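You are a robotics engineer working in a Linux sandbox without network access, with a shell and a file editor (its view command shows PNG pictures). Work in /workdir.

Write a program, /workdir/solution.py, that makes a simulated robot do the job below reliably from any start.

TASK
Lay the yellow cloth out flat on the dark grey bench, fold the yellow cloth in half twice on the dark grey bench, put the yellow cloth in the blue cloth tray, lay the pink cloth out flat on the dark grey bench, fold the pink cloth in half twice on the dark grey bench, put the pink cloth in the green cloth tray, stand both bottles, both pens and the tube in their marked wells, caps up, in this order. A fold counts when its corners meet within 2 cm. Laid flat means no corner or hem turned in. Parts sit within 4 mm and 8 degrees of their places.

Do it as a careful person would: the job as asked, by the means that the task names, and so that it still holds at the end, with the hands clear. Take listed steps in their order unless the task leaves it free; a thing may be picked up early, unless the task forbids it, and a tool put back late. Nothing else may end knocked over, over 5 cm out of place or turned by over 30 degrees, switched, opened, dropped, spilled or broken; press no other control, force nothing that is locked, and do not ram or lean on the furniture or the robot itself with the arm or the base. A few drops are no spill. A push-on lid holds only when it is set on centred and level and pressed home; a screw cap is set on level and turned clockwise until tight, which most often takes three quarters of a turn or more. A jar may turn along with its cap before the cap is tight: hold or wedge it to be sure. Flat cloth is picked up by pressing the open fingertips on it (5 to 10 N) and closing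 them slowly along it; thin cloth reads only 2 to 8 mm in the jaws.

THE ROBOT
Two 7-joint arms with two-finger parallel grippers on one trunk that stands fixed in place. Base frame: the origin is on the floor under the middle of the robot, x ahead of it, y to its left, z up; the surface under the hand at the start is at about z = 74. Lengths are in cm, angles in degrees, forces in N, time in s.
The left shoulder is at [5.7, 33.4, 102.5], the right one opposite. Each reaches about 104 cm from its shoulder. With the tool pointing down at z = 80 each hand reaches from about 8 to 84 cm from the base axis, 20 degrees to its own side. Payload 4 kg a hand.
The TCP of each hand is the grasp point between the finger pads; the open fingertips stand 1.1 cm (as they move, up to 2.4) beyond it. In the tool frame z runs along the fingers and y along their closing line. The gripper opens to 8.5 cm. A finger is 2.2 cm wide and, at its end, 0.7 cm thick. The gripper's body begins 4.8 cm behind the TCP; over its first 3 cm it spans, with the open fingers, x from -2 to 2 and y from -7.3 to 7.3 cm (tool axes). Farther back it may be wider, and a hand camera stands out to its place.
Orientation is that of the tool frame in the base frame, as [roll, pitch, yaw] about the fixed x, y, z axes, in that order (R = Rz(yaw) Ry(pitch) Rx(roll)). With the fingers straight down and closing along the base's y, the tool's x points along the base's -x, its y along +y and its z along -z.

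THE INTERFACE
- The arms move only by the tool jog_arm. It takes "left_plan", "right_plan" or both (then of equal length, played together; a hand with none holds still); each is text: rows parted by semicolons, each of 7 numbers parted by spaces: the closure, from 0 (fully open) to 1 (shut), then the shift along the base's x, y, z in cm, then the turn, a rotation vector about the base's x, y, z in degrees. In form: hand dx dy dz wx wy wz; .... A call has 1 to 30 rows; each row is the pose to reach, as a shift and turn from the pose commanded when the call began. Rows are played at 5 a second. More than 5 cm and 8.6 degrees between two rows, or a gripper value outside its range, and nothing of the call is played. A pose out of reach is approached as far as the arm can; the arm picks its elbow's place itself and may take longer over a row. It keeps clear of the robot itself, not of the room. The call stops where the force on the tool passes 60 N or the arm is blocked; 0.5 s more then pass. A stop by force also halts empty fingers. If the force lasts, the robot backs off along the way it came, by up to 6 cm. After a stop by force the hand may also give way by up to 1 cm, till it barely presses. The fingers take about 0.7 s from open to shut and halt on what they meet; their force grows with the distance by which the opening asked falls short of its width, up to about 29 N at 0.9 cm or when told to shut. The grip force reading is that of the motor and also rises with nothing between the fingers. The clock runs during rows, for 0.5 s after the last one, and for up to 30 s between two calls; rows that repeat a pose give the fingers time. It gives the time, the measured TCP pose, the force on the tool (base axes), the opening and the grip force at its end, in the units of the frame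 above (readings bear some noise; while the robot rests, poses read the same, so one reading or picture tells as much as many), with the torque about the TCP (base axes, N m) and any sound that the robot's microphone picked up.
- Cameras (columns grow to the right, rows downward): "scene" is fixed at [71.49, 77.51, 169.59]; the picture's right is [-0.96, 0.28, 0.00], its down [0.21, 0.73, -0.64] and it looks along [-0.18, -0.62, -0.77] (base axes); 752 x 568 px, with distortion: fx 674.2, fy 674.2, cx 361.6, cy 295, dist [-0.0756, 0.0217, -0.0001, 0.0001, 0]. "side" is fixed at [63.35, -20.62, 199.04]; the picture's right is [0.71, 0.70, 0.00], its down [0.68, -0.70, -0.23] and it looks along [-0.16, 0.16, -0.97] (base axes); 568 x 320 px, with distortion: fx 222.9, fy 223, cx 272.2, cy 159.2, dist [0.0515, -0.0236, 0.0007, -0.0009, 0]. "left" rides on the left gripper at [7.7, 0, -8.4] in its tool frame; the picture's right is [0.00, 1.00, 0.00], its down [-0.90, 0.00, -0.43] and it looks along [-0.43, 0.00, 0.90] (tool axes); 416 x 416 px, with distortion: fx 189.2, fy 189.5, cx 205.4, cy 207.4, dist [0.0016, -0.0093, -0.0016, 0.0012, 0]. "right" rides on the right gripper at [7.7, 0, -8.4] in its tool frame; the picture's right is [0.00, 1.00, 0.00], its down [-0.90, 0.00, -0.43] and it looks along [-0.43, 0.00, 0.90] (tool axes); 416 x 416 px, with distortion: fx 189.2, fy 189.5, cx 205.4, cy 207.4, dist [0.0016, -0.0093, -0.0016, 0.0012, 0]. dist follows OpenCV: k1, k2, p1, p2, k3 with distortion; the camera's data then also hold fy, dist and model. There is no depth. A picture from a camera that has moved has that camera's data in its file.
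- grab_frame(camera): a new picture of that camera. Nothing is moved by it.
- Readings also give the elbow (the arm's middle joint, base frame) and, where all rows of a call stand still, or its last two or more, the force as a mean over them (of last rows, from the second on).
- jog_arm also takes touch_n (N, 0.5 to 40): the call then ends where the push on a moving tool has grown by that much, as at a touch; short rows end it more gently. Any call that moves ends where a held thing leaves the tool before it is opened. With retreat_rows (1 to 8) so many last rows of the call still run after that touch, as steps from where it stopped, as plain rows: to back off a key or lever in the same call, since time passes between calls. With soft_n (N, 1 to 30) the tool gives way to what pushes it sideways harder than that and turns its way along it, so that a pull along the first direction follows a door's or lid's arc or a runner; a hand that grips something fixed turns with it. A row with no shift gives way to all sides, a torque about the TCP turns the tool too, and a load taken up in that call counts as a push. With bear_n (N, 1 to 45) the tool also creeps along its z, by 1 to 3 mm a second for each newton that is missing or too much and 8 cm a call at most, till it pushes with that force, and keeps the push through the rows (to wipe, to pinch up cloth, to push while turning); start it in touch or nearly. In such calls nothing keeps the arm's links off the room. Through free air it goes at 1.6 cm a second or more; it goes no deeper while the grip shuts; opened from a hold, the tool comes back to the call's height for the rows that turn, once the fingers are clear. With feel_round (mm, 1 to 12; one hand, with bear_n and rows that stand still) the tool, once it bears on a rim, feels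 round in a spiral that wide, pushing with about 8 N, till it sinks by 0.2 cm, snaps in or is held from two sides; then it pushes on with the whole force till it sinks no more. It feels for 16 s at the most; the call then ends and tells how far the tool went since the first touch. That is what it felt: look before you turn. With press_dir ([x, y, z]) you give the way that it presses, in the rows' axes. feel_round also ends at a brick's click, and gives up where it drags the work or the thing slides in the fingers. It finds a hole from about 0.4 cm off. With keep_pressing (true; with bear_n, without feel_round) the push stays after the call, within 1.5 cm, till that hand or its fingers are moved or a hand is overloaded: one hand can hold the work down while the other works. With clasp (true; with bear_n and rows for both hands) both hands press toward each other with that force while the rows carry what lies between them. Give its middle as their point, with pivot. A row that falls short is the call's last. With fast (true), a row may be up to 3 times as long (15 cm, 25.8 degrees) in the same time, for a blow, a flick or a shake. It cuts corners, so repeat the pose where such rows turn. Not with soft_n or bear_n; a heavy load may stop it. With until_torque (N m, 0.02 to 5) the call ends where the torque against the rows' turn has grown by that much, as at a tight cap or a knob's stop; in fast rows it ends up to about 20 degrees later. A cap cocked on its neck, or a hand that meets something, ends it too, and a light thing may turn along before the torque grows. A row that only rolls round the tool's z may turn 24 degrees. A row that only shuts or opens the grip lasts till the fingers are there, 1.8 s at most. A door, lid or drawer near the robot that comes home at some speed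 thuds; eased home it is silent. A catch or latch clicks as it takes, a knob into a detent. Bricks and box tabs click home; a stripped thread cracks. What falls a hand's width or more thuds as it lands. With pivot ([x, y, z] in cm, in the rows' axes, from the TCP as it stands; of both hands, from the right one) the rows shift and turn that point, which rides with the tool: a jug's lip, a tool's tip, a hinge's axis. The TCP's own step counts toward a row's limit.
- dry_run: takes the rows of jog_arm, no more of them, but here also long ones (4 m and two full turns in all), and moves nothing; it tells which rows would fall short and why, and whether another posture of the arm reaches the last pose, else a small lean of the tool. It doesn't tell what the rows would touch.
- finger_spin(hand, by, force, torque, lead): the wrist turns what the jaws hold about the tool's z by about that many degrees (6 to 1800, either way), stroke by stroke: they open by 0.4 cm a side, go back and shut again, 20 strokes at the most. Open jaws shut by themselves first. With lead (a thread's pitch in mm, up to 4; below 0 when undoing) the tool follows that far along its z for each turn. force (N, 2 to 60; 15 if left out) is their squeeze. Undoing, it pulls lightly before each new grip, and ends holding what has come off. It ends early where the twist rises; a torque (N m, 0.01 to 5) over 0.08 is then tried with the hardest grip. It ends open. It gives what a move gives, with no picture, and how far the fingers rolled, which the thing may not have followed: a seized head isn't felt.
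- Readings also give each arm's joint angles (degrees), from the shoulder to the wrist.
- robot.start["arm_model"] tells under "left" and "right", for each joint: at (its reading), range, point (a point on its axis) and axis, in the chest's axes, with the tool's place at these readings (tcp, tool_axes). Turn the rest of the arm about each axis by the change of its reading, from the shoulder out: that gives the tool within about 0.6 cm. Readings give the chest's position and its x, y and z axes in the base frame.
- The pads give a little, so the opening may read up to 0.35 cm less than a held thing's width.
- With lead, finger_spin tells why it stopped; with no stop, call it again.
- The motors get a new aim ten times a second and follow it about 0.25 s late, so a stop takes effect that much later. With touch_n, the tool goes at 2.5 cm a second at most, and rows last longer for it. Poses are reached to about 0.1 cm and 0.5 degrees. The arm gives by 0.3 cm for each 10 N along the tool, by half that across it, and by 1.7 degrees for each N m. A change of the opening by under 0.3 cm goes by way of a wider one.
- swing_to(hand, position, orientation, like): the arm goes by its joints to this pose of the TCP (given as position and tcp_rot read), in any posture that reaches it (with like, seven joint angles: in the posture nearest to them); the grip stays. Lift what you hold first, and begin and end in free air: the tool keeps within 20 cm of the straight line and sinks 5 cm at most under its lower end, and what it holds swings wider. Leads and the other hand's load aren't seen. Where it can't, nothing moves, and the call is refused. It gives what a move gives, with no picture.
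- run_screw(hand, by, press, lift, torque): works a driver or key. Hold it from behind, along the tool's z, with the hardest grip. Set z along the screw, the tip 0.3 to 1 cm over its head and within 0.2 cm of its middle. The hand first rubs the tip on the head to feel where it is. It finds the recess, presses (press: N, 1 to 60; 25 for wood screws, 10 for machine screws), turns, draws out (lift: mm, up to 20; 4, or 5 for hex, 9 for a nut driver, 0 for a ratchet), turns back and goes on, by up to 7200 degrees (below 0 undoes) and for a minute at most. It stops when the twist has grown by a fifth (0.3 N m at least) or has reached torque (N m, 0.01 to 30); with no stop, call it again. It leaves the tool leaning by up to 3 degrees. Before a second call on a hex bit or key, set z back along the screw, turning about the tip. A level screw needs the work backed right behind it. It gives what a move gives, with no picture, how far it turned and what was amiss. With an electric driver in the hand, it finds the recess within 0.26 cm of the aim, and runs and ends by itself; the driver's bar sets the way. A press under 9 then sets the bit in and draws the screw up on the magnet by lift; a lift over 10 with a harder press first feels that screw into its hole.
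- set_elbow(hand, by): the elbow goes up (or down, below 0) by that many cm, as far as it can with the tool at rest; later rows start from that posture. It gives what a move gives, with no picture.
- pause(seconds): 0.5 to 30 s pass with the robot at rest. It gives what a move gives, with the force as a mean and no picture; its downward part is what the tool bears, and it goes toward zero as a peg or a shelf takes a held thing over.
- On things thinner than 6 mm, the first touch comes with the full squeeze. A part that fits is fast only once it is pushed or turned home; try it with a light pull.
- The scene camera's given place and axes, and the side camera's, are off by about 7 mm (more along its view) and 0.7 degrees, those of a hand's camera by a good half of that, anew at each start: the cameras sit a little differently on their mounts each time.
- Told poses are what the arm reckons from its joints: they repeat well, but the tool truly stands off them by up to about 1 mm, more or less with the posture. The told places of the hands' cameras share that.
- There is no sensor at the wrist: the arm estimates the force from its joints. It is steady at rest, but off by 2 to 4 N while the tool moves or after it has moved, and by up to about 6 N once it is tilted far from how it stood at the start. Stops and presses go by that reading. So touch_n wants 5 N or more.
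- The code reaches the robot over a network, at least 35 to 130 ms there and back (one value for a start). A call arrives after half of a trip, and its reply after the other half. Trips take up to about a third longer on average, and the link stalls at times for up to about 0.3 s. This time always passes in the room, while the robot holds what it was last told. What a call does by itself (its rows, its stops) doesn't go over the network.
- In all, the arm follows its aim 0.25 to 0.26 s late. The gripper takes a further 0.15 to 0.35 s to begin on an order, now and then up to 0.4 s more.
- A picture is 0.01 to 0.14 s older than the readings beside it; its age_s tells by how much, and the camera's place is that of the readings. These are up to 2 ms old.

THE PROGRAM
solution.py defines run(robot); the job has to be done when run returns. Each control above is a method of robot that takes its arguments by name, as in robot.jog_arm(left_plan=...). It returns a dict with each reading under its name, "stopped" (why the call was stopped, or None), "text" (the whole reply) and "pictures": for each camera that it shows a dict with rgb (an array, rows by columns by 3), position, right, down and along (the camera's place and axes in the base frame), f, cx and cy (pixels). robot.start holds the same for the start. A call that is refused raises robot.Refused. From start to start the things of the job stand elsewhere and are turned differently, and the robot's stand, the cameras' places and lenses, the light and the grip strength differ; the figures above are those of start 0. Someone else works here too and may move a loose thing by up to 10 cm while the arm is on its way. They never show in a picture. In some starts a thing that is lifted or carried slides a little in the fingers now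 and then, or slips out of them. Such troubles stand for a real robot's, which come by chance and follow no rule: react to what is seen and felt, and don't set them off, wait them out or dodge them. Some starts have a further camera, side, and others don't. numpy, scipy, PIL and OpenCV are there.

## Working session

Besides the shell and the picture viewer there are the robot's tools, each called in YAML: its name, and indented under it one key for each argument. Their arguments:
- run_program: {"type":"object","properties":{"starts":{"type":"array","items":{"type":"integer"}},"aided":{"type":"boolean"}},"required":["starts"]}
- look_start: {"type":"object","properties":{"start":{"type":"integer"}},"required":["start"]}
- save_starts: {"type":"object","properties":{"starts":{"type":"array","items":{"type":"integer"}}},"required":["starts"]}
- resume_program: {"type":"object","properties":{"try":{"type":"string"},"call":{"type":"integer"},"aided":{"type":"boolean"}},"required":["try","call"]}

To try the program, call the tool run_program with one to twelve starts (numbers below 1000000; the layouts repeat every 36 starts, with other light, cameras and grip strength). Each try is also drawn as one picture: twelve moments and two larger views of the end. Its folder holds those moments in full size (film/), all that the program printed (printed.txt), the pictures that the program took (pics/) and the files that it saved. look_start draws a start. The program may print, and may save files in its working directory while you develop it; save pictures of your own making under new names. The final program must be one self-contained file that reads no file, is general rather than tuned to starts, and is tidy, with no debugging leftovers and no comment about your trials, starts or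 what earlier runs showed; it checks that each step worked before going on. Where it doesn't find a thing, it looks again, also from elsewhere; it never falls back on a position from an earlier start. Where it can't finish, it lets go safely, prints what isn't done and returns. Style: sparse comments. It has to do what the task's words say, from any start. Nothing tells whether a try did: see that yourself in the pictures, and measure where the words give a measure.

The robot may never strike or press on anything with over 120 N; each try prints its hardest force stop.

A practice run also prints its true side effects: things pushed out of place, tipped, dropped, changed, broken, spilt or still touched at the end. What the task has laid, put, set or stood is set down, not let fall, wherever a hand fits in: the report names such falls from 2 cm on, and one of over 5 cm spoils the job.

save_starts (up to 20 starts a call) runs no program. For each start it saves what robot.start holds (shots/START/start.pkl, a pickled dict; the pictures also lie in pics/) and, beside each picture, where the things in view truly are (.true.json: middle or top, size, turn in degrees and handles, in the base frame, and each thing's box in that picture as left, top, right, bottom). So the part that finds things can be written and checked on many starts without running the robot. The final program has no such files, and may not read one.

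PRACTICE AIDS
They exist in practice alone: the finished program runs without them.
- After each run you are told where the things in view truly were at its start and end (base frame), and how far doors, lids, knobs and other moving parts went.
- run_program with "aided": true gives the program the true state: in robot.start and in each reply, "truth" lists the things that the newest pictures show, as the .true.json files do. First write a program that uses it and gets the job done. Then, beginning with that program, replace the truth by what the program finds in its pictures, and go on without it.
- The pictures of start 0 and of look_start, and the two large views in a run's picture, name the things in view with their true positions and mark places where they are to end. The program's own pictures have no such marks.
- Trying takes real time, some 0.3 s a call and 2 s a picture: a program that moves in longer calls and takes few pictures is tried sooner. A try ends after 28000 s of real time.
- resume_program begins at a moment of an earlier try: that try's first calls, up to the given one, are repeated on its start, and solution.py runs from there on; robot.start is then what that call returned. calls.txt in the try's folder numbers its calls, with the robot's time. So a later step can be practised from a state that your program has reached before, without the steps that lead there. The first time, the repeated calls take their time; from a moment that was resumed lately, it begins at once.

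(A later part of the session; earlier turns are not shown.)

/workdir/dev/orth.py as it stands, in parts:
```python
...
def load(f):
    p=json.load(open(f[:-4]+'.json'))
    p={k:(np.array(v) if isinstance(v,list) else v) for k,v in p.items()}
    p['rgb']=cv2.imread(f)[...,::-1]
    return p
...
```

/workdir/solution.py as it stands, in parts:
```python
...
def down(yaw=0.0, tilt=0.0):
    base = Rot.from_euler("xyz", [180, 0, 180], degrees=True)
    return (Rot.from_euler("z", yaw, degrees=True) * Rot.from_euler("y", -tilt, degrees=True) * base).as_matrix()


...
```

View /workdir/start0/pics/000_scene.png

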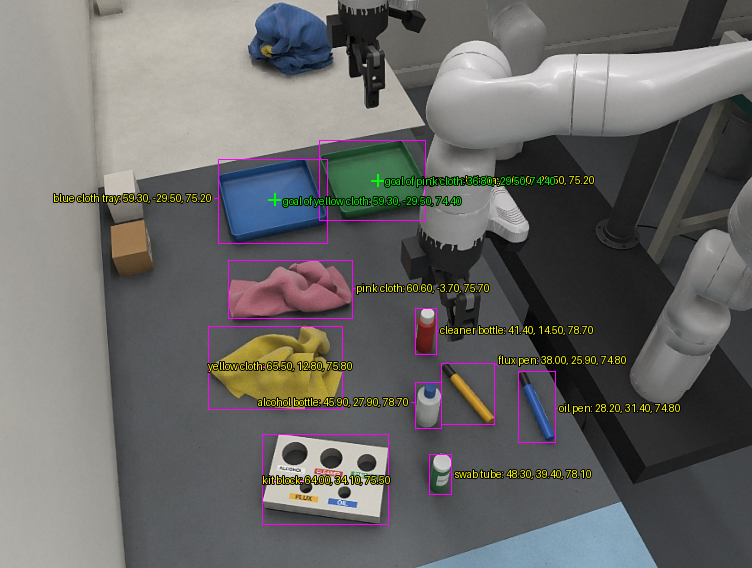

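```bash
cd /workdir; ls shots/0 shots/0/pics; python3 -c "
import json
d=json.load(open('shots/0/pics/000_scene.true.json'))
for t in (d['things'] if isinstance(d,dict) else d): print(json.dumps(t))
"; cat shots/0/pics/000_left.json; cat dev/orth.py; cat dev/mont.py
```

```text
shots/0:
pics
start.pkl

shots/0/pics:
000_left.json
000_left.png
000_left.true.json
000_right.json
000_right.png
000_right.true.json
000_scene.json
000_scene.png
000_scene.true.json
000_side.json
000_side.png
000_side.true.json
{"name": "yellow cloth", "centre": [65.5, 12.8, 75.8], "corners": [[78.2, 9.3, 75.4], [74.3, 15.6, 74.1], [60.0, 21.1, 74.6], [57.1, 6.7, 74.1]], "top_z": 79.8, "own_corners": [[56.6, 15.6, 74.1], [57.1, 6.7, 74.1], [74.3, 15.6, 74.1], [64.3, 20.7, 74.1]], "lies_open": 0.31, "box": [208, 326, 342, 409]}
{"name": "dark grey bench", "top": [58.8, 2.0, 74.0], "size": [95.0, 71.0], "yaw": -90.0}
{"name": "blue cloth tray", "top": [59.3, -29.5, 74.4], "size": [18.9, 18.9], "yaw": -90.0}
{"name": "pink cloth", "centre": [60.6, -3.7, 75.7], "corners": [[72.3, -0.9, 74.9], [51.1, 1.6, 74.5], [51.7, -8.4, 74.1], [71.0, -10.6, 74.1]], "top_z": 79.5, "own_corners": [[51.7, -8.4, 74.1], [58.9, -5.7, 74.1], [71.0, -10.6, 74.1], [59.5, -7.8, 75.7]], "lies_open": 0.31, "box": [228, 260, 352, 318]}
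{"name": "green cloth tray", "top": [36.8, -29.5, 74.4], "size": [18.9, 18.9], "yaw": -90.0}
{"name": "kit block", "centre": [64.0, 34.1, 75.5], "size": [17.0, 11.0, 3.0], "yaw": 155.0, "tilt": 0, "foot_top_z": [74.0, 77.0], "box": [262, 434, 388, 524]}
{"name": "alcohol bottle", "centre": [45.9, 27.9, 78.7], "size": [3.6, 3.6, 9.4], "yaw": -87.0, "tilt": 0, "foot_top_z": [74.0, 83.4], "box": [415, 382, 441, 428]}
{"name": "cleaner bottle", "centre": [41.4, 14.5, 78.7], "size": [3.1, 3.1, 9.5], "yaw": 42.0, "tilt": 0, "foot_top_z": [74.0, 83.5], "box": [415, 308, 436, 354]}
{"name": "swab tube", "centre": [48.3, 39.4, 78.1], "size": [2.6, 2.6, 8.2], "yaw": -170.0, "tilt": 0, "foot_top_z": [74.0, 82.2], "box": [429, 454, 451, 494]}
{"name": "flux pen", "centre": [38.0, 25.9, 74.8], "size": [1.6, 1.6, 12.5], "yaw": 15.0, "tilt": 90, "foot_top_z": [73.9, 75.7], "box": [441, 363, 494, 424]}
{"name": "oil pen", "centre": [28.2, 31.4, 74.8], "size": [1.6, 1.6, 12.5], "yaw": -4.0, "tilt": 90, "foot_top_z": [73.9, 75.7], "box": [518, 371, 555, 442]}
{"name": "green cloth tray", "centre": [36.8, -29.5, 75.2], "size": [19.5, 19.5, 2.5], "yaw": -90.0, "tilt": 0, "foot_top_z": [74.0, 76.5], "box": [319, 140, 425, 220]}
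{"name": "blue cloth tray", "centre": [59.3, -29.5, 75.2], "size": [19.5, 19.5, 2.5], "yaw": -90.0, "tilt": 0, "foot_top_z": [74.0, 76.5], "box": [218, 159, 327, 243]}
{"name": "black plug", "centre": [50.3, 61.3, 74.6], "size": [1.3, 1.2, 5.5], "yaw": -90.0, "tilt": 90, "foot_top_z": [74.0, 75.2]}
{"position": [38.44, 28.5, 112.18], "right": [-0.0003, 1.0, -0.0006], "down": [0.903, 0.0006, 0.4296], "along": [0.4296, -0.0004, -0.903], "f": 189.2, "cx": 205.4, "cy": 207.4, "fy": 189.5, "dist": [0.0016, -0.0093, -0.0016, 0.0012, 0], "model": "radial", "age_s": 0.095}import sys, json, numpy as np, cv2
sys.path.insert(0,'/workdir/dev')
from base import *
def load(f):
    p=json.load(open(f[:-4]+'.json'))
    p={k:(np.array(v) if isinstance(v,list) else v) for k,v in p.items()}
    p['rgb']=cv2.imread(f)[...,::-1]
    return p
if __name__=='__main__':
    out=[]
    cx,cy,half=map(float,sys.argv[1:4])
    for f in sys.argv[4:]:
        p=load(f)
        g=np.arange(-half,half,2*half/600)
        G=np.stack(np.meshgrid(cx-g,cy-g,indexing='ij'),-1)
        uv=project(p,np.dstack([G,np.full(G.shape[:2],74.2)])).astype(np.float32)
        im=cv2.remap(np.ascontiguousarray(p['rgb'][...,::-1]),uv[...,0],uv[...,1],cv2.INTER_CUBIC)
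        for x in range(int(cx-half)//5*5,int(cx+half)+1,5):
            r=int((cx-x+half)/(2*half)*600); cv2.line(im,(0,r),(12,r),(255,255,255)); cv2.putText(im,str(x),(14,r+4),0,.4,(255,255,255))
        for y in range(int(cy-half)//5*5,int(cy+half)+1,5):
            c=int((cy-y+half)/(2*half)*600); cv2.line(im,(c,0),(c,12),(255,255,255)); cv2.putText(im,str(y),(c-8,24),0,.4,(255,255,255))
        out.append(im)
    cv2.imwrite('/workdir/v/a.png',np.hstack(out))
import sys,cv2,numpy as np,os
# usage: mont.py out cols size files...
out,cols,size=sys.argv[1],int(sys.argv[2]),int(sys.argv[3])
ims=[]
for f in sys.argv[4:]:
    im=cv2.imread(f); s=size/max(im.shape[:2])
    im=cv2.resize(im,None,fx=s,fy=s,interpolation=cv2.INTER_CUBIC if s>1 else cv2.INTER_AREA)
    ims.append((im,os.path.basename(f)))
H=max(i.shape[0] for i,_ in ims);W=max(i.shape[1] for i,_ in ims)
rows=-(-len(ims)//cols)
G=np.zeros((rows*H,cols*W,3),np.uint8)
for k,(im,n) in enumerate(ims):
    y,x=k//cols*H,k%cols*W
    G[y:y+im.shape[0],x:x+im.shape[1]]=im
    cv2.putText(G,n[:-4],(x+3,y+14),0,0.5,(0,255,255),1)
cv2.imwrite(out,G)
```

```bash
cd /workdir; python3 dev/mont.py v/a.png 2 832 shots/0/pics/000_left.png shots/3/pics/000_left.png
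```

```text
(no output)
```

View /workdir/v/a.png

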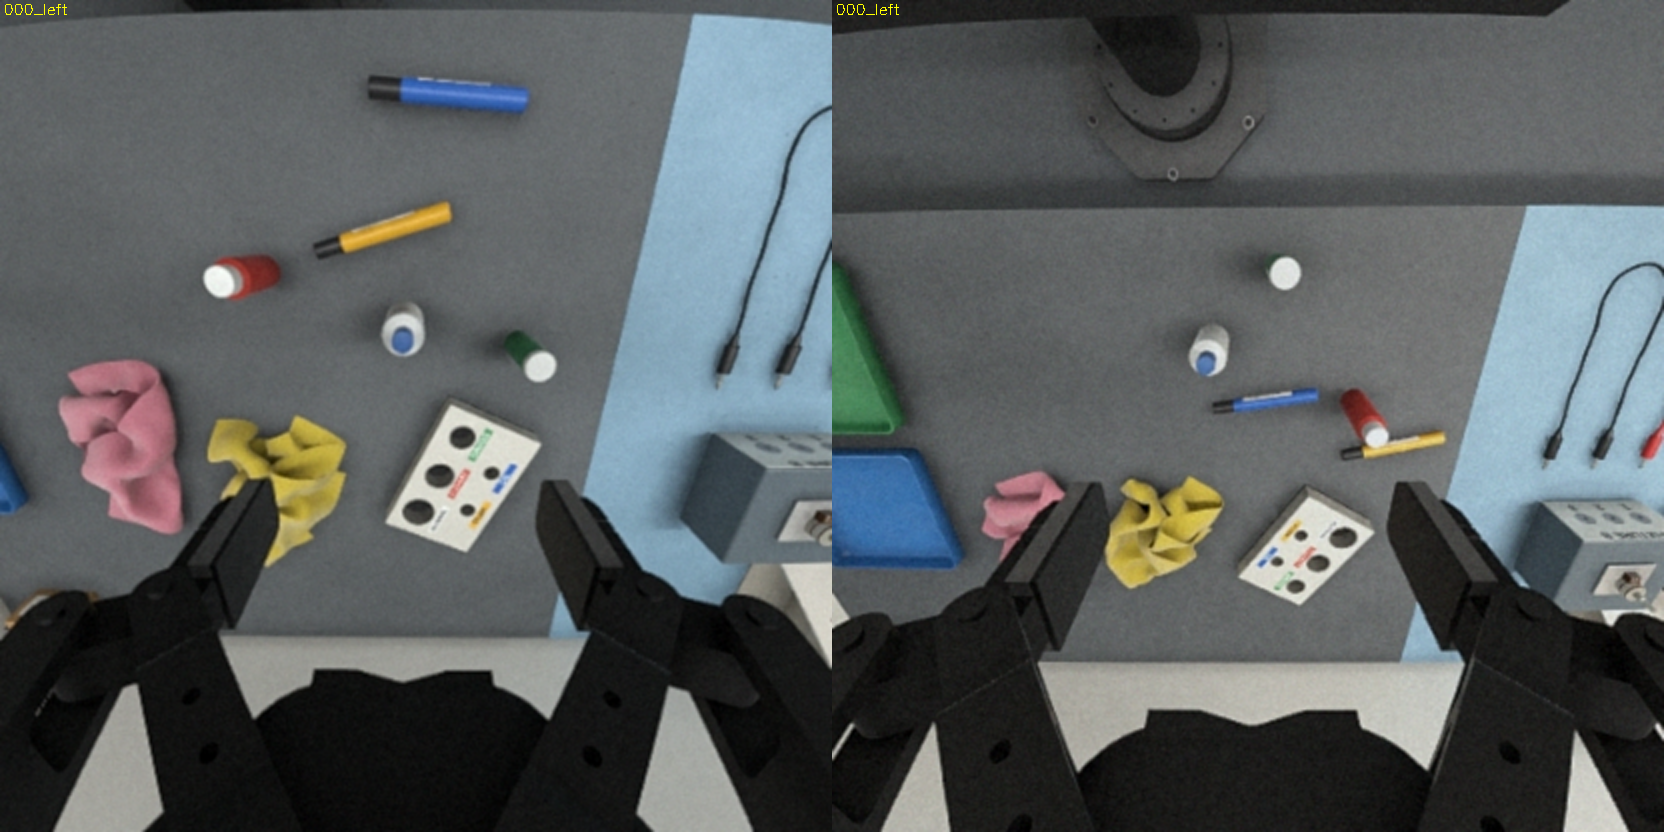

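```bash
cd /workdir; grep -l "91" dev/e1[0-9].py; ls runs/026_start1 runs/026_start1/pics; tail -n 22 runs/026_start1/calls.txt | cut -c1-150; cat runs/026_start1/printed.txt | cut -c1-220 | tail -n 22; cat dev/e13.py
```

```text
dev/e15.py
runs/026_start1:
calls.txt
film
film.png
pics
printed.txt
solution.py

runs/026_start1/pics:
113_left.json
113_left.png
120_scene.json
120_scene.png
122_scene.json
122_scene.png
125_left.json
125_left.png
68 144.5 s jog_arm
69 145.8 s jog_arm
70 153.2 s jog_arm
71 155.7 s jog_arm
72 157.7 s jog_arm
73 157.8 s grab_frame
74 162.5 s jog_arm
75 162.6 s grab_frame
76 164.6 s jog_arm
77 167.0 s jog_arm
78 167.0 s grab_frame
79 168.6 s jog_arm
80 170.0 s jog_arm
81 171.3 s jog_arm
82 180.9 s jog_arm
83 184.0 s jog_arm
84 184.1 s grab_frame
85 187.5 s jog_arm
86 187.5 s grab_frame
87 189.1 s jog_arm
88 192.0 s jog_arm
89 192.1 s grab_frame
jog8 5/192.0 ('l', 52.97, 5.02, 105.02, 'F', -1.7, 1.1, 1.4, 'w', 8.47) ('r', 45.09, -31.91, 99.91, 'F', 0.1, 0.0, 1.3, 'w', 8.47) 
TRUE [[57.7, 11.8, 74.1], [57.3, -15.1, 74.1], [53.9, -17.3, 74.5], [57.2, 10.1, 74.2]] 0.52 76.1 [26.9  4.1 27.6  1.8] {}
Traceback (most recent call last):
  File "solution.py", line 191, in run
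    b.go(left=[([m[0], m[1], 95], down(180), None)], turn=20)
    ~~~~^^^^^^^^^^^^^^^^^^^^^^^^^^^^^^^^^^^^^^^^^^^^^^^^^^^^^
  File "solution.py", line 65, in go
    return self.play(rows, **kw)
           ~~~~~~~~~^^^^^^^^^^^^
  File "solution.py", line 80, in play
    rep = self.note(self.r.jog_arm(**plans, **kw))
                    ~~~~~~~~~~~~~~^^^^^^^^^^^^^^^
Refused: row 1 steps farther than a row can; nothing moved


def run(robot):
    b = Bot(robot)
    b.grip = {"left": 1.0, "right": 1.0}
    yl, yr = b.pos("left")[1] - 0.3, b.pos("right")[1] + 0.3
    path = [(48, 102), (36, 102), (58, 81), (66, 80)]
    b.go(left=[([x, yl, z], None, None) for x, z in path], right=[([x, yr, z], None, None) for x, z in path], step=3)
    show(b)
    b.go(left=(None, None, 0.3), right=(None, None, 0.3), hold=2)
    b.go(left=[([66, yl, 86], None, None), ([53, 5, 105], None, 0.0)], right=[([66, yr, 86], None, None), ([45, -32, 100], None, 0.0)])
    show(b, cam="left")
```

```bash
cd /workdir; tail -n 40 runs/026_start1/solution.py; python3 dev/orth.py 50 -3 24 runs/026_start1/pics/125_left.png
```

```text
def yaw_for(d, near):
    a = np.degrees(np.arctan2(d[1], d[0]))
    return (a - near + 90) % 180 - 90 + near


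def pinch2(b, spec, w=0.6, n=8, z=77.0, k=8):
    """spec: hand -> (xy, R, drift) drift = unit vector toward the finger that stays still (or zeros)"""
    b.go(**{h: [([p[0], p[1], z + 4], R, w), ([p[0], p[1], z], R, w)] for h, (p, R, d) in spec.items()})
    b.play({h: [(b.pos(h), b.rot(h), w)] * 4 for h in spec}, bear_n=n)
    gs = list(np.linspace(w, 0.985, k + 1)[1:]) + [0.948, 1.0]
    b.play({h: [(b.pos(h) + np.append(spec[h][2], 0) * 4.25 * (min(g, 0.95) - w), b.rot(h), g) for g in gs] for h in spec}, bear_n=n)
    print('grip', [(b.s[h + '_gripper_width'], b.s[h + '_grip_force']) for h in spec])


def run(robot):
    b = Bot(robot)
    b.grip = {"left": 0.0, "right": 0.0}
    w = 0.3
    z0 = np.zeros(2)
    b.go(left=([58, 14, 90], None, None), right=([58, -18, 90], None, None))
    pinch2(b, {"left": ([59.3, 9.6], down(270), z0), "right": ([59.8, -15.0], down(-270), z0)}, w=w, k=10)
    if min(b.s["left_gripper_width"], b.s["right_gripper_width"]) < 0.1:
        return
    yl, yr = 9.6, -15.0
    path = [(59.5, 90), (59.5, 91)]
    b.go(left=[([x, yl, z], None, None) for x, z in path], right=[([x, yr, z], None, None) for x, z in path], step=2.5, hold=2)
    show(b)
    path = [(62, 91), (50, 79), (46, 77.2)]
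    b.go(left=[([x, yl, z], None, None) for x, z in path], right=[([x, yr, z], None, None) for x, z in path], step=2)
    show(b)
    b.go(left=(None, None, 0.7), right=(None, None, 0.7), hold=2)
    b.go(left=[([44, yl, 80], None, None), ([44, yl, 86], None, None), ([53, 5, 105], None, 0.0)], right=[([44, yr, 80], None, None), ([44, yr, 86], None, None), ([45, -32, 100], None, 0.0)])
    c = show(b, cam="left")
    m = c.mean(0)[:2] + [-7, 0]
    b.go(left=[([m[0], m[1], 95], down(180), None)], turn=20)
    pinch2(b, {"left": (m, down(180), z0)}, w=0.2, k=12, z=77.3)
    b.look("left")
    b.go(left=([m[0], m[1], 91], None, None), step=2.5, hold=2)
    show(b)
```

View /workdir/v/a.png

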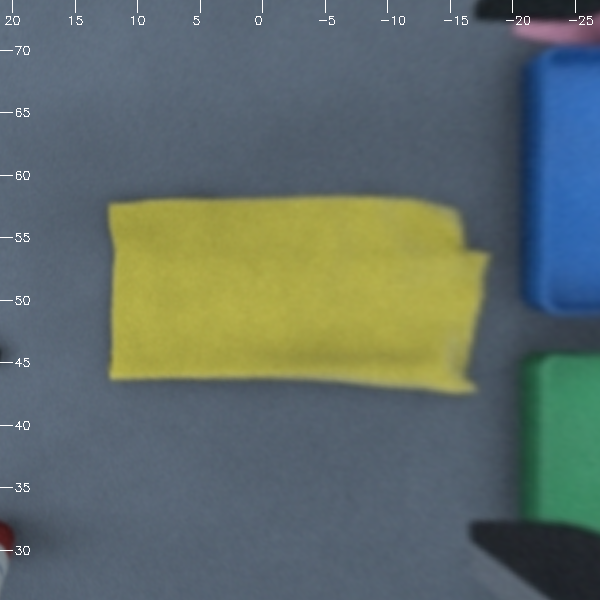

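```bash
cd /workdir; mkdir -p src; cat > src/10_core.py <<'EOF'
"""Flattens and folds two cloths, lays them in their trays and stands the cleaning kit in its block."""
import itertools
import math
from collections import namedtuple

import cv2
import numpy as np
from scipy.optimize import least_squares, minimize
from scipy.spatial.transform import Rotation
import time, pickle  #D
LOG = open("log.txt", "w", buffering=1)  #D
def log(*a): print(*[np.round(x, 2).tolist() if isinstance(x, (np.ndarray, float)) else x for x in a], file=LOG)  #D

BENCH = 74.0
HANDS = ("left", "right")
SIDE = {"left": 1, "right": -1}
OTHER = {"left": "right", "right": "left"}
SHOULDER = {"left": np.array([5.7, 33.4, 102.5]), "right": np.array([5.7, -33.4, 102.5])}
WRIST = 30.95
REACH = 70.5
JAW = 8.5


class Trouble(Exception):
    """A step that could not be done."""


def unit(v):
    v = np.asarray(v, float)
    return v / max(np.linalg.norm(v), 1e-9)


def norm(v):
    return float(np.linalg.norm(v))


def heading(angle):
    return np.array([math.cos(math.radians(angle)), math.sin(math.radians(angle))])


def bearing(v):
    return math.degrees(math.atan2(v[1], v[0]))


def across(v):
    return np.array([-v[1], v[0]])


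def at(xy, z):
    return np.array([xy[0], xy[1], z], float)


def wrap(angle, near=0.0, period=360.0):
    return (angle - near + period / 2) % period - period / 2 + near


def closure(width):
    return float(np.clip(1 - width / JAW, 0, 1))


# ---------------------------------------------------------------- motion

class Pose(namedtuple("Pose", "p yaw lean grip")):
    """TCP place; yaw 0 has the camera toward the robot; lean is where the fingers point, in degrees from down."""

    @property
    def axes(self):
        tilt = Rotation.from_rotvec([self.lean[1], -self.lean[0], 0], degrees=True)
        return (tilt * Rotation.from_euler("z", self.yaw, degrees=True)).as_matrix() @ np.diag([-1.0, 1.0, -1.0])

    @property
    def wrist(self):
        return self.p - WRIST * self.axes[:, 2]

    def but(self, **changes):
        return self._replace(**{k: np.array(v, float) if k in ("p", "lean") else v for k, v in changes.items()})

    def shifted(self, by):
        return self.but(p=self.p + by)

    def toward(self, other, part):
        return Pose(*(a + part * (b - a) for a, b in zip(self, other)))


def pose(p, yaw, lean=(0, 0), grip=0.0):
    return Pose(np.array(p, float), float(yaw), np.array(lean, float), grip)


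def pose_from(hand, p, axes, grip):
    z = axes[:, 2]
    lean = unit(z[:2]) * math.degrees(math.acos(np.clip(-z[2], -1, 1)))
    upright = Rotation.from_rotvec([-lean[1], lean[0], 0], degrees=True).apply(axes[:, 0])
    return pose(p, wrap(bearing(-upright), 146 * SIDE[hand]), lean, grip)


def in_reach(hand, q):
    return norm(q.wrist - SHOULDER[hand]) <= REACH


def reaching(hand, q):
    """The pose, leaned away from the shoulder as far as its place needs."""
    out = unit((q.p - SHOULDER[hand])[:2])
    for extra in range(0, 60, 2):
        leaned = q.but(lean=q.lean + extra * out)
        if in_reach(hand, leaned):
            break
    return leaned


class Rig:
    """The two arms and their cameras."""

    def __init__(self, robot):
        self.robot = robot
        self.now = dict(robot.start)
        self.grip = {h: closure(self.width(h)) for h in HANDS}
        self.mount = {h: np.zeros(6) for h in HANDS}
        self.truth = robot.start.get("truth")  #D
        self.calls = 0  #D

    def width(self, hand):
        return self.now[hand + "_gripper_width"]

    def force(self, hand):
        return np.array(self.now[hand + "_force"], float)

    def pose(self, hand):
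        axes = Rotation.from_euler("xyz", self.now[hand + "_tcp_rot"], degrees=True).as_matrix()
        return pose_from(hand, self.now[hand + "_position"], axes, self.grip[hand])

    def call(self, control, **arguments):
        t0 = time.time()  #D
        self.calls += 1  #D
        reply = getattr(self.robot, control)(**arguments)
        self.now.update(reply)
        self.truth = reply.get("truth") or self.truth  #D
        if control != "dry_run": log("#%d" % self.calls, control[:4], "%.0fs t=%.1f" % (time.time() - t0, self.now["clock"]), *[" ".join([h[0], *("%.1f" % v for v in self.pose(h).p), "y%.0f" % self.pose(h).yaw, "l%.0f,%.0f" % tuple(self.pose(h).lean), "F%.0f,%.0f,%.0f" % tuple(self.force(h)), "w%.2f/%.0f" % (self.width(h), self.now[h + "_grip_force"])]) for h in HANDS if h + "_plan" in arguments or h == arguments.get("hand")], arguments.get("camera", ""), {k: v for k, v in arguments.items() if k not in ("left_plan", "right_plan", "camera")} or "", (reply.get("stopped") or "")[:200])  #D
        return reply

    def look(self, hand):
        picture = self.call("grab_frame", camera=hand)["pictures"][hand]
        return View(picture, hand, self.mount[hand])

    def play(self, rows, **options):
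        """Runs each hand's poses as rows; tells why they were stopped, if they were."""
        count = max(map(len, rows.values()))
        for first in range(0, count, 30):
            plans = {}
            for hand, poses in rows.items():
                start = self.pose(hand)
                lines = []
                for i in range(first, min(first + 30, count)):
                    q = poses[min(i, len(poses) - 1)]
                    turn = Rotation.from_matrix(q.axes @ start.axes.T).as_rotvec(degrees=True)
                    lines.append(" ".join("%.3f" % v for v in (q.grip, *(q.p - start.p), *turn)))
                plans[hand + "_plan"] = "; ".join(lines)
                self.grip[hand] = q.grip
            stopped = self.call("jog_arm", **plans, **options)["stopped"]
            if stopped:
                return stopped
        return None

    def move(self, ways, step=4.5, hold=0, **options):
        """Takes each hand through its waypoints, the hands in step with each other."""
        ways = {h: w if isinstance(w, list) else [w] for h, w in ways.items()}
        rows = {h: [] for h in ways}
        last = {h: self.pose(h) for h in ways}
        for i in range(max(map(len, ways.values()))):
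            goal = {h: w[min(i, len(w) - 1)] for h, w in ways.items()}
            count = 1
            for h, q in goal.items():
                turn = abs(q.yaw - last[h].yaw), norm(q.lean - last[h].lean)
                count = max(count, math.ceil(norm(q.p - last[h].p) / step), math.ceil(math.hypot(*turn) / 7.8))
            for h, q in goal.items():
                rows[h] += [last[h].toward(q, (j + 1) / count) for j in range(count)]
            last = goal
        return self.play({h: r + r[-1:] * hold for h, r in rows.items()}, **options)

    def thing(self, name):  #D
        tr = self.truth.get("things", self.truth) if isinstance(self.truth, dict) else self.truth  #D
        return next((t for t in tr or [] if t["name"] == name and "centre" in t), None)  #D

EOF
cat > src/20_view.py <<'EOF'

# ---------------------------------------------------------------- pictures

CLEAR_ROWS = 232


class View:
    """A hand camera's picture, with the camera's mounting error taken out."""

    def __init__(self, picture, hand, mount):
        self.picture, self.hand = picture, hand
        self.rgb = picture["rgb"]
        self.focal = np.array([picture["f"], picture.get("fy", picture["f"])])
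        self.middle = np.array([picture["cx"], picture["cy"]])
        self.dist = np.array(picture.get("dist", np.zeros(5)), float)
        self.remount(mount)

    def remount(self, mount):
        told = np.array([self.picture[k] for k in ("right", "down", "along")], float).T
        self.place = np.array(self.picture["position"], float) + told @ mount[:3]
        self.axes = told @ Rotation.from_rotvec(mount[3:], degrees=True).as_matrix()

    def project(self, points):
        d = (np.asarray(points, float) - self.place) @ self.axes
        x, y = (d[..., i] / np.maximum(d[..., 2], 1e-3) for i in (0, 1))
        k1, k2, p1, p2, _ = self.dist
        r = np.minimum(x * x + y * y, 3.0)
        gain = 1 + k1 * r + k2 * r * r
        u = x * gain + 2 * p1 * x * y + p2 * (r + 2 * x * x)
        v = y * gain + p1 * (r + 2 * y * y) + 2 * p2 * x * y
        return np.stack([u, v], -1) * self.focal + self.middle

    def rays(self, pixels):
        plain = ((np.asarray(pixels, float).reshape(-1, 2) - self.middle) / self.focal)[:, None]
        xy = cv2.undistortPoints(plain, np.eye(3), self.dist)[:, 0]
        return np.column_stack([xy, np.ones(len(xy))]) @ self.axes.T

    def on_level(self, pixels, z):
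        rays = self.rays(pixels)
        return (self.place + rays * ((z - self.place[2]) / rays[:, 2:]))[:, :2]

EOF
cat > dev/build.py <<'EOF'
import sys,glob,re
# build.py [final] [extra files...] -> solution.py
args=sys.argv[1:]
final='final' in args
extra=[a for a in args if a!='final']
txt=''.join(open(f).read() for f in sorted(glob.glob('/workdir/src/*.py')))
for f in extra: txt+='\n'+open(f).read()
if final:
    txt=''.join(l for l in txt.splitlines(True) if not l.rstrip().endswith('#D'))
    txt=re.sub(r'\n{4,}','\n\n\n',txt).rstrip()+'\n'
compile(txt,'solution.py','exec')
open('/workdir/solution.py','w').write(txt)
EOF
cat > dev/x1.py <<'EOF'
def touch_z(width):
    return float(np.interp(width, [0, 3.2, 5, 6, 8.5], [76.57, 76.5, 76.25, 76.05, 75.2]))

def pinch(rig, spec, width=6.0, n=8, rows=9):
    g = closure(width)
    z = touch_z(width) + 0.6
    rig.move({h: [pose(at(xy, z + 5), yaw, grip=g), pose(at(xy, z), yaw, grip=g)] for h, (xy, yaw) in spec.items()})
    rig.play({h: [rig.pose(h)] * 5 for h in spec}, bear_n=n)
    gs = list(np.linspace(g, 0.985, rows + 1)[1:]) + [0.948, 1.0]
    rig.play({h: [rig.pose(h).but(grip=x) for x in gs] for h in spec}, bear_n=n)

def show(rig, cam="scene"):
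    rig.call("grab_frame", camera=cam)
    t = rig.thing("yellow cloth")
    log("TRUE", t["own_corners"], t["lies_open"], t["top_z"])

def run(robot):
    rig = Rig(robot)
    h = "left"
    m = np.array([51, -2.3])
    pinch(rig, {h: (m, 180)}, width=6.5)
    q = rig.pose(h)
    rig.move({h: q.but(p=at(m, 91))}, step=2.5, hold=2)
    show(rig)
    rig.move({h: [q.but(p=at(m + [0, -2], 91)), q.but(p=at(m + [0, 10], 79)), q.but(p=at(m + [0, 14], 77.2))]}, step=2)
    q = rig.pose(h)
    rig.move({h: q.but(grip=0.7)}, hold=2)
    q = rig.pose(h)
    rig.move({h: [q.shifted([0, 2, 3]), q.shifted([0, 2, 9]), pose([50, 5, 100], 180)]})
    show(rig, "left")
EOF
python3 dev/build.py dev/x1.py
```

```text
(no output)
```

resume_program:
  try: "runs/026_start1"
  call: 89
  aided: true

```text
start 1: the program ran to its end; ended at 212 s after 9 calls; force stops 0; side effects: none; picture: runs/032_start1/film.png
truly, at the start (base frame, cm): yellow cloth middle [59.3, 11.5, 75.8], its own corners [[49.8, 13.5, 74.1], [53.0, 6.2, 74.1], [65.7, 11.9, 74.1], [58.2, 19.6, 74.1]], 31% lying open; dark grey bench top [58.8, 2.0, 74.0], turned -90.0 degrees; blue cloth tray top [59.3, -29.5, 74.4], turned -90.0 degrees; pink cloth middle [59.9, -9.4, 75.6], its own corners [[51.3, -13.9, 74.1], [58.2, -11.3, 74.1], [70.6, -13.4, 74.1], [59.1, -13.7, 74.9]], 30% lying open; green cloth tray top [36.8, -29.5, 74.4], turned -90.0 degrees; kit block middle [58.5, 33.6, 75.5], turned -76.0 degrees; alcohol bottle middle [47.9, 48.0, 78.7], turned 178.0 degrees; cleaner bottle middle [31.6, 20.6, 78.7], turned 7.0 degrees; swab tube middle [40.6, 38.6, 78.1], turned -144.0 degrees; flux pen middle [46.7, 26.4, 74.8], turned -9.0 degrees; oil pen middle [31.5, 34.1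, 74.8], turned 36.0 degrees; green cloth tray middle [36.8, -29.5, 75.2], turned -90.0 degrees; blue cloth tray middle [59.3, -29.5, 75.2], turned -90.0 degrees
truly, at the end (base frame, cm): yellow cloth middle [50.1, 4.9, 75.1], its own corners [[56.8, 0.2, 74.4], [57.8, 2.8, 74.1], [46.8, -7.0, 74.6], [51.5, 6.3, 74.6]], 31% lying open; dark grey bench top [58.8, 2.0, 74.0], turned -90.0 degrees; blue cloth tray top [59.3, -29.5, 74.4], turned -90.0 degrees; pink cloth middle [76.6, -30.5, 75.8], its own corners [[71.1, -19.5, 74.1], [75.5, -35.7, 74.1], [72.7, -39.2, 74.1], [73.1, -30.4, 76.2]], 26% lying open; green cloth tray top [36.8, -29.5, 74.4], turned -90.0 degrees; kit block middle [58.5, 33.6, 75.5], turned -76.0 degrees; alcohol bottle middle [47.9, 48.0, 78.7], turned 178.0 degrees; cleaner bottle middle [31.6, 20.6, 78.7], turned 7.0 degrees; swab tube middle [40.6, 38.6, 78.1], turned -144.0 degrees; flux pen middle [46.7, 26.4, 74.8], turned -9.0 degrees; oil pen middle [31.5, 34.1, 74.8], turned 36.0 degrees; green cloth tray middle [36.8, -29.5, 75.2], turned -90.0 degrees; blue cloth tray middle [59.3, -29.5, 75.2], turned -90.0 degrees
```

```bash
cd /workdir; cat runs/032_start1/log.txt; ls runs/032_start1/pics; python3 - <<'EOF'
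import cv2,glob,numpy as np
f=sorted(glob.glob('/workdir/runs/032_start1/pics/*.png'))
a=cv2.imread([x for x in f if 'scene' in x][0])[120:400,200:520]
b=cv2.imread([x for x in f if 'left' in x][0])[60:340,60:380]
cv2.imwrite('/workdir/v/a.png',cv2.resize(np.hstack([a,b]),None,fx=1.8,fy=1.8,interpolation=cv2.INTER_CUBIC))
EOF
```

```text
#1 jog_ 6s t=196.5 l 51.0 -2.3 76.5 y180 l-0,0 F0,1,-0 w6.53/0   
#2 jog_ 4s t=198.1 l 51.1 -2.4 75.9 y180 l0,-0 F-2,0,7 w6.60/2  {'bear_n': 8} 
#3 jog_ 17s t=202.6 l 51.2 -2.4 76.6 y180 l0,-0 F1,-0,9 w1.20/24  {'bear_n': 8} 
#4 jog_ 10s t=204.8 l 50.9 -2.2 90.5 y180 l0,-0 F-1,0,0 w1.15/23   
#5 grab 2s t=204.8 scene  
TRUE [[57.4, -2.4, 75.3], [56.0, -5.0, 78.1], [48.3, -10.3, 74.7], [53.2, 4.5, 75.4]] 0.18 89.9
#6 jog_ 14s t=208.3 l 51.0 11.7 77.2 y180 l-0,-0 F-0,-1,2 w1.15/23   
#7 jog_ 6s t=209.8 l 51.0 11.7 77.2 y180 l0,-0 F0,-1,1 w2.57/0   
#8 jog_ 4s t=211.8 l 49.9 5.0 100.1 y180 l0,-0 F-0,0,-1 w8.52/0   
#9 grab 1s t=211.8 left  
TRUE [[56.8, 0.2, 74.4], [57.8, 2.8, 74.1], [46.8, -7.0, 74.6], [51.5, 6.3, 74.6]] 0.31 77.6
127_left.json
127_left.png
133_scene.json
133_scene.png
137_left.json
137_left.png
```

View /workdir/v/a.png

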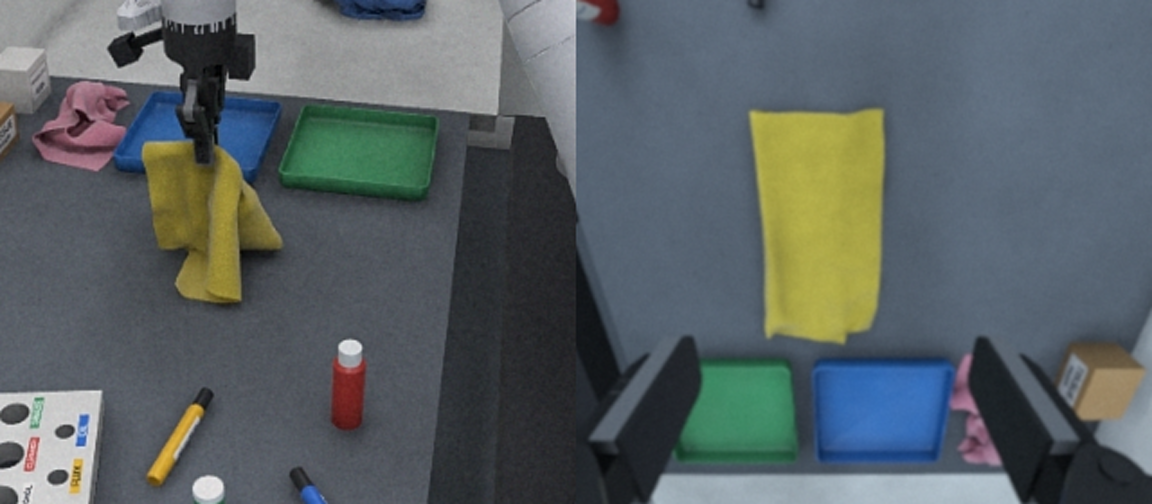

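```bash
cd /workdir; python3 dev/orth.py 50 2 16 runs/032_start1/pics/137_left.png
```

```text
(no output)
```

View /workdir/v/a.png

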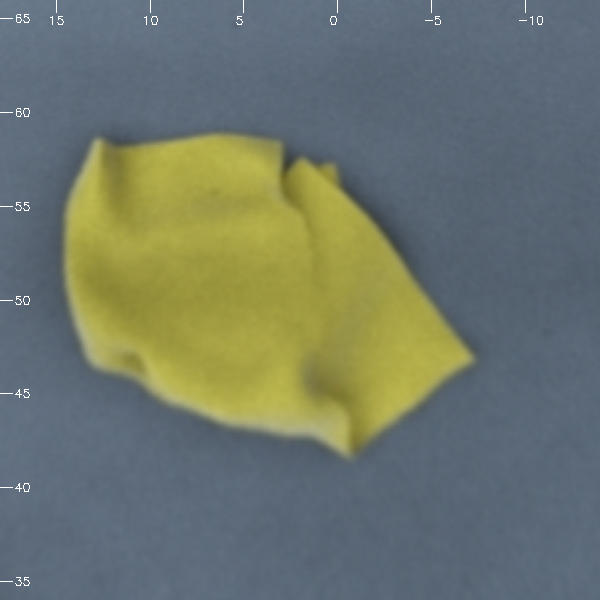

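```bash
cd /workdir; cat > dev/x1.py <<'EOF'
def touch_z(width, lean=0):
    tip = float(np.interp(width, [0, 3.2, 5, 6, 8.5], [2.57, 2.5, 2.25, 2.05, 1.2]))
    return BENCH + tip * math.cos(math.radians(lean)) + 1.1 * math.sin(math.radians(lean))

def pinch(rig, spec, width=6.0, n=8, rows=9, up=0.6):
    g = closure(width)
    ways = {}
    for h, (xy, yaw, lean) in spec.items():
        z = touch_z(width, norm(lean)) + up
        ways[h] = [pose(at(xy, z + 5), yaw, lean, g), pose(at(xy, z), yaw, lean, g)]
    rig.move(ways)
    rig.play({h: [rig.pose(h)] * 5 for h in spec}, bear_n=n, press_dir=[0, 0, -1])
    gs = list(np.linspace(g, 0.985, rows + 1)[1:]) + [0.948, 1.0]
    rig.play({h: [rig.pose(h).but(grip=x) for x in gs] for h in spec}, bear_n=n, press_dir=[0, 0, -1])

def show(rig, cam="scene"):
    rig.call("grab_frame", camera=cam)
    t = rig.thing("yellow cloth")
    log("TRUE", t["own_corners"], t["lies_open"], t["top_z"])

def both(rig, path, **kw):
    q = {h: rig.pose(h) for h in HANDS}
    rig.move({h: [q[h].but(p=at(q[h].p[:2] + [dx, dy], z)) for dx, dy, z in path] for h in HANDS}, **kw)

def run(robot):
    rig = Rig(robot)
    y = -2.3
    rig.move({"left": pose([58, 8, 95], 180, (-15, 0)), "right": pose([42, -14, 95], 0, (15, 0))})
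    pinch(rig, {"left": ([56, y], 180, (-15, 0)), "right": ([45.6, y], 0, (15, 0))}, width=6.0, up=0.9)
    both(rig, [(0, 0, 91)], step=2.5, hold=2)
    show(rig)
    both(rig, [(0, -2, 91), (0, 10, 79.3), (0, 14, 77.6)], step=2)
    show(rig)
    rig.move({h: rig.pose(h).but(grip=0.65) for h in HANDS}, hold=2)
    both(rig, [(0, 2, 80.5), (0, 2, 86)])
    rig.move({"left": pose([50, 5, 100], 180), "right": pose([38, -22, 95], -20)})
    show(rig, "left")
EOF
python3 dev/build.py dev/x1.py
cat > dev/vw.py <<'EOF'
# vw.py run cx cy half  -> montage of all pics of the run: scene crops round (cx,cy), hand pics as ortho
import sys,glob,json,cv2,numpy as np,os
sys.path.insert(0,'/workdir/dev')
from base import project
def load(f):
    p=json.load(open(f[:-4]+'.json')); p={k:(np.array(v) if isinstance(v,list) else v) for k,v in p.items()}
    p['bgr']=cv2.imread(f); return p
def tile(f,cx,cy,half,S,run):
    p=load(f) if os.path.exists(f[:-4]+'.json') else None
    if 'scene' in f:
        u,v=project(p,[cx,cy,82]).astype(int); r=int(half*7.5)
        im=cv2.resize(cv2.getRectSubPix(p['bgr'],(2*r,2*r),(float(u),float(v))),(S,S),interpolation=cv2.INTER_CUBIC)
    else:
        g=np.arange(S)*2*half/S-half
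        G=np.stack(np.meshgrid(cx-g,cy-g,indexing='ij'),-1)
        uv=project(p,np.dstack([G,np.full(G.shape[:2],74.3)])).astype(np.float32)
        im=cv2.remap(p['bgr'],uv[...,0],uv[...,1],cv2.INTER_CUBIC)
        for x in range(int(cx-half)//10*10,int(cx+half)+1,10):
            r=int((cx-x+half)/(2*half)*S); cv2.line(im,(0,r),(8,r),(255,255,255)); cv2.putText(im,str(x),(9,r+4),0,.35,(255,255,255))
        for y in range(int(cy-half)//10*10,int(cy+half)+1,10):
            c=int((cy-y+half)/(2*half)*S); cv2.line(im,(c,0),(c,8),(255,255,255)); cv2.putText(im,str(y),(c-8,18),0,.35,(255,255,255))
    cv2.putText(im,os.path.basename(f)[:-4],(3,S-5),0,.4,(0,255,255))
    return im
if __name__=='__main__':
    run=glob.glob('/workdir/runs/'+sys.argv[1]+'*')[0]; cx,cy,half=map(float,sys.argv[2:5]); S=int(sys.argv[5]) if len(sys.argv)>5 else 380
    fs=sorted(glob.glob(run+'/pics/*.png'),key=lambda f:int(os.path.basename(f).split('_')[0]))
    fs=eval('fs['+(sys.argv[6] if len(sys.argv)>6 else '1:')+']')
    ims=[tile(f,cx,cy,half,S,run) for f in fs]
    cols=min(len(ims),max(1,1560//S)); ims+=[ims[0]*0]*(-len(ims)%cols)
    cv2.imwrite('/workdir/v/a.png',np.vstack([np.hstack(ims[i:i+cols]) for i in range(0,len(ims),cols)]))
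EOF
```

```text
(no output)
```

resume_program:
  try: "runs/026_start1"
  call: 89
  aided: true

```text
start 1: the program ran to its end; ended at 222 s after 13 calls; force stops 0; side effects: none; picture: runs/033_start1/film.png
truly, at the start (base frame, cm): yellow cloth middle [59.3, 11.5, 75.8], its own corners [[49.8, 13.5, 74.1], [53.0, 6.2, 74.1], [65.7, 11.9, 74.1], [58.2, 19.6, 74.1]], 31% lying open; dark grey bench top [58.8, 2.0, 74.0], turned -90.0 degrees; blue cloth tray top [59.3, -29.5, 74.4], turned -90.0 degrees; pink cloth middle [59.9, -9.4, 75.6], its own corners [[51.3, -13.9, 74.1], [58.2, -11.3, 74.1], [70.6, -13.4, 74.1], [59.1, -13.7, 74.9]], 30% lying open; green cloth tray top [36.8, -29.5, 74.4], turned -90.0 degrees; kit block middle [58.5, 33.6, 75.5], turned -76.0 degrees; alcohol bottle middle [47.9, 48.0, 78.7], turned 178.0 degrees; cleaner bottle middle [31.6, 20.6, 78.7], turned 7.0 degrees; swab tube middle [40.6, 38.6, 78.1], turned -144.0 degrees; flux pen middle [46.7, 26.4, 74.8], turned -9.0 degrees; oil pen middle [31.5, 34.1, 74.8], turned 36.0 degrees; green cloth tray middle [36.8, -29.5, 75.2], turned -90.0 degrees; blue cloth tray middle [59.3, -29.5, 75.2], turned -90.0 degrees
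truly, at the end (base frame, cm): yellow cloth middle [50.8, 7.6, 75.0], its own corners [[58.8, 3.0, 74.2], [56.6, 1.7, 75.0], [51.9, -1.6, 74.1], [57.2, 1.8, 74.1]], 30% lying open; dark grey bench top [58.8, 2.0, 74.0], turned -90.0 degrees; blue cloth tray top [59.3, -29.5, 74.4], turned -90.0 degrees; pink cloth middle [76.6, -30.5, 75.8], its own corners [[71.1, -19.5, 74.1], [75.5, -35.7, 74.1], [72.7, -39.2, 74.1], [73.1, -30.4, 76.2]], 26% lying open; green cloth tray top [36.8, -29.5, 74.4], turned -90.0 degrees; kit block middle [58.5, 33.6, 75.5], turned -76.0 degrees; alcohol bottle middle [47.9, 48.0, 78.7], turned 178.0 degrees; cleaner bottle middle [31.6, 20.6, 78.7], turned 7.0 degrees; swab tube middle [40.6, 38.6, 78.1], turned -144.0 degrees; flux pen middle [46.7, 26.4, 74.8], turned -9.0 degrees; oil pen middle [31.5, 34.1, 74.8], turned 36.0 degrees; green cloth tray middle [36.8, -29.5, 75.2], turned -90.0 degrees; blue cloth tray middle [59.3, -29.5, 75.2], turned -90.0 degrees
```

```bash
cd /workdir; cat runs/033_start1/log.txt; python3 dev/vw.py 033 50 2 18
```

```text
#1 jog_ 7s t=199.4 l 57.3 7.6 96.4 y193 l-13,-0 F1,-1,-1 w8.47/0 r 42.4 -16.7 95.7 y-39 l13,-0 F0,-1,-1 w8.47/0   
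#2 jog_ 2s t=201.3 l 58.0 7.9 95.0 y180 l-15,-0 F-1,-0,-0 w8.47/0 r 41.9 -13.9 95.1 y0 l15,0 F3,-0,-1 w8.47/0   
#3 jog_ 3s t=203.1 l 56.0 -2.3 77.3 y180 l-15,0 F-0,0,1 w6.00/0 r 45.6 -2.3 77.1 y-0 l15,-0 F-1,0,2 w6.07/0   
#4 jog_ 6s t=204.6 l 56.0 -2.3 76.2 y180 l-15,0 F-1,1,3 w6.00/0 r 45.6 -2.3 76.3 y-0 l15,0 F-1,-1,2 w6.05/0  {'bear_n': 8, 'press_dir': [0, 0, -1]} 
#5 jog_ 23s t=209.6 l 56.0 -2.4 76.7 y180 l-15,0 F-1,0,9 w1.20/24 r 45.9 -2.2 76.8 y0 l15,0 F4,1,8 w0.31/27  {'bear_n': 8, 'press_dir': [0, 0, -1]} 
#6 jog_ 12s t=211.8 l 56.0 -2.3 90.5 y180 l-15,0 F-2,-1,-0 w0.79/25 r 45.7 -2.4 90.7 y0 l15,0 F3,0,0 w0.29/27   
#7 grab 2s t=211.8 scene  
TRUE [[58.8, -0.1, 77.7], [55.4, -3.1, 78.4], [51.0, -3.1, 74.4], [56.9, -0.4, 77.8]] 0.1 90.9
#8 jog_ 18s t=215.2 l 56.0 11.7 77.7 y180 l-15,-0 F-3,-1,1 w0.84/26 r 45.7 11.7 77.7 y0 l15,0 F3,-2,5 w0.29/27   
#9 grab 2s t=215.2 scene  
TRUE [[58.8, 3.0, 74.2], [56.2, 2.0, 75.6], [51.8, -1.2, 74.1], [57.3, 2.2, 74.2]] 0.25 78.0
#10 jog_ 7s t=217.1 l 56.0 11.7 77.7 y180 l-15,0 F-1,-0,-1 w3.05/0 r 45.6 11.7 77.6 y0 l15,0 F-0,0,0 w3.00/0   
#11 jog_ 3s t=218.3 l 56.0 13.8 85.9 y180 l-15,0 F-1,-0,-1 w3.05/0 r 45.5 13.7 86.1 y0 l15,0 F0,1,-0 w3.00/0   
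#12 jog_ 3s t=221.4 l 50.1 5.0 100.1 y180 l-0,0 F-1,0,1 w8.52/0 r 38.1 -21.9 94.9 y-20 l-0,-0 F0,1,0 w8.52/0   
#13 grab 1s t=221.4 left  
TRUE [[58.8, 3.0, 74.2], [56.6, 1.7, 75.0], [51.9, -1.6, 74.1], [57.2, 1.8, 74.1]] 0.3 77.1
```

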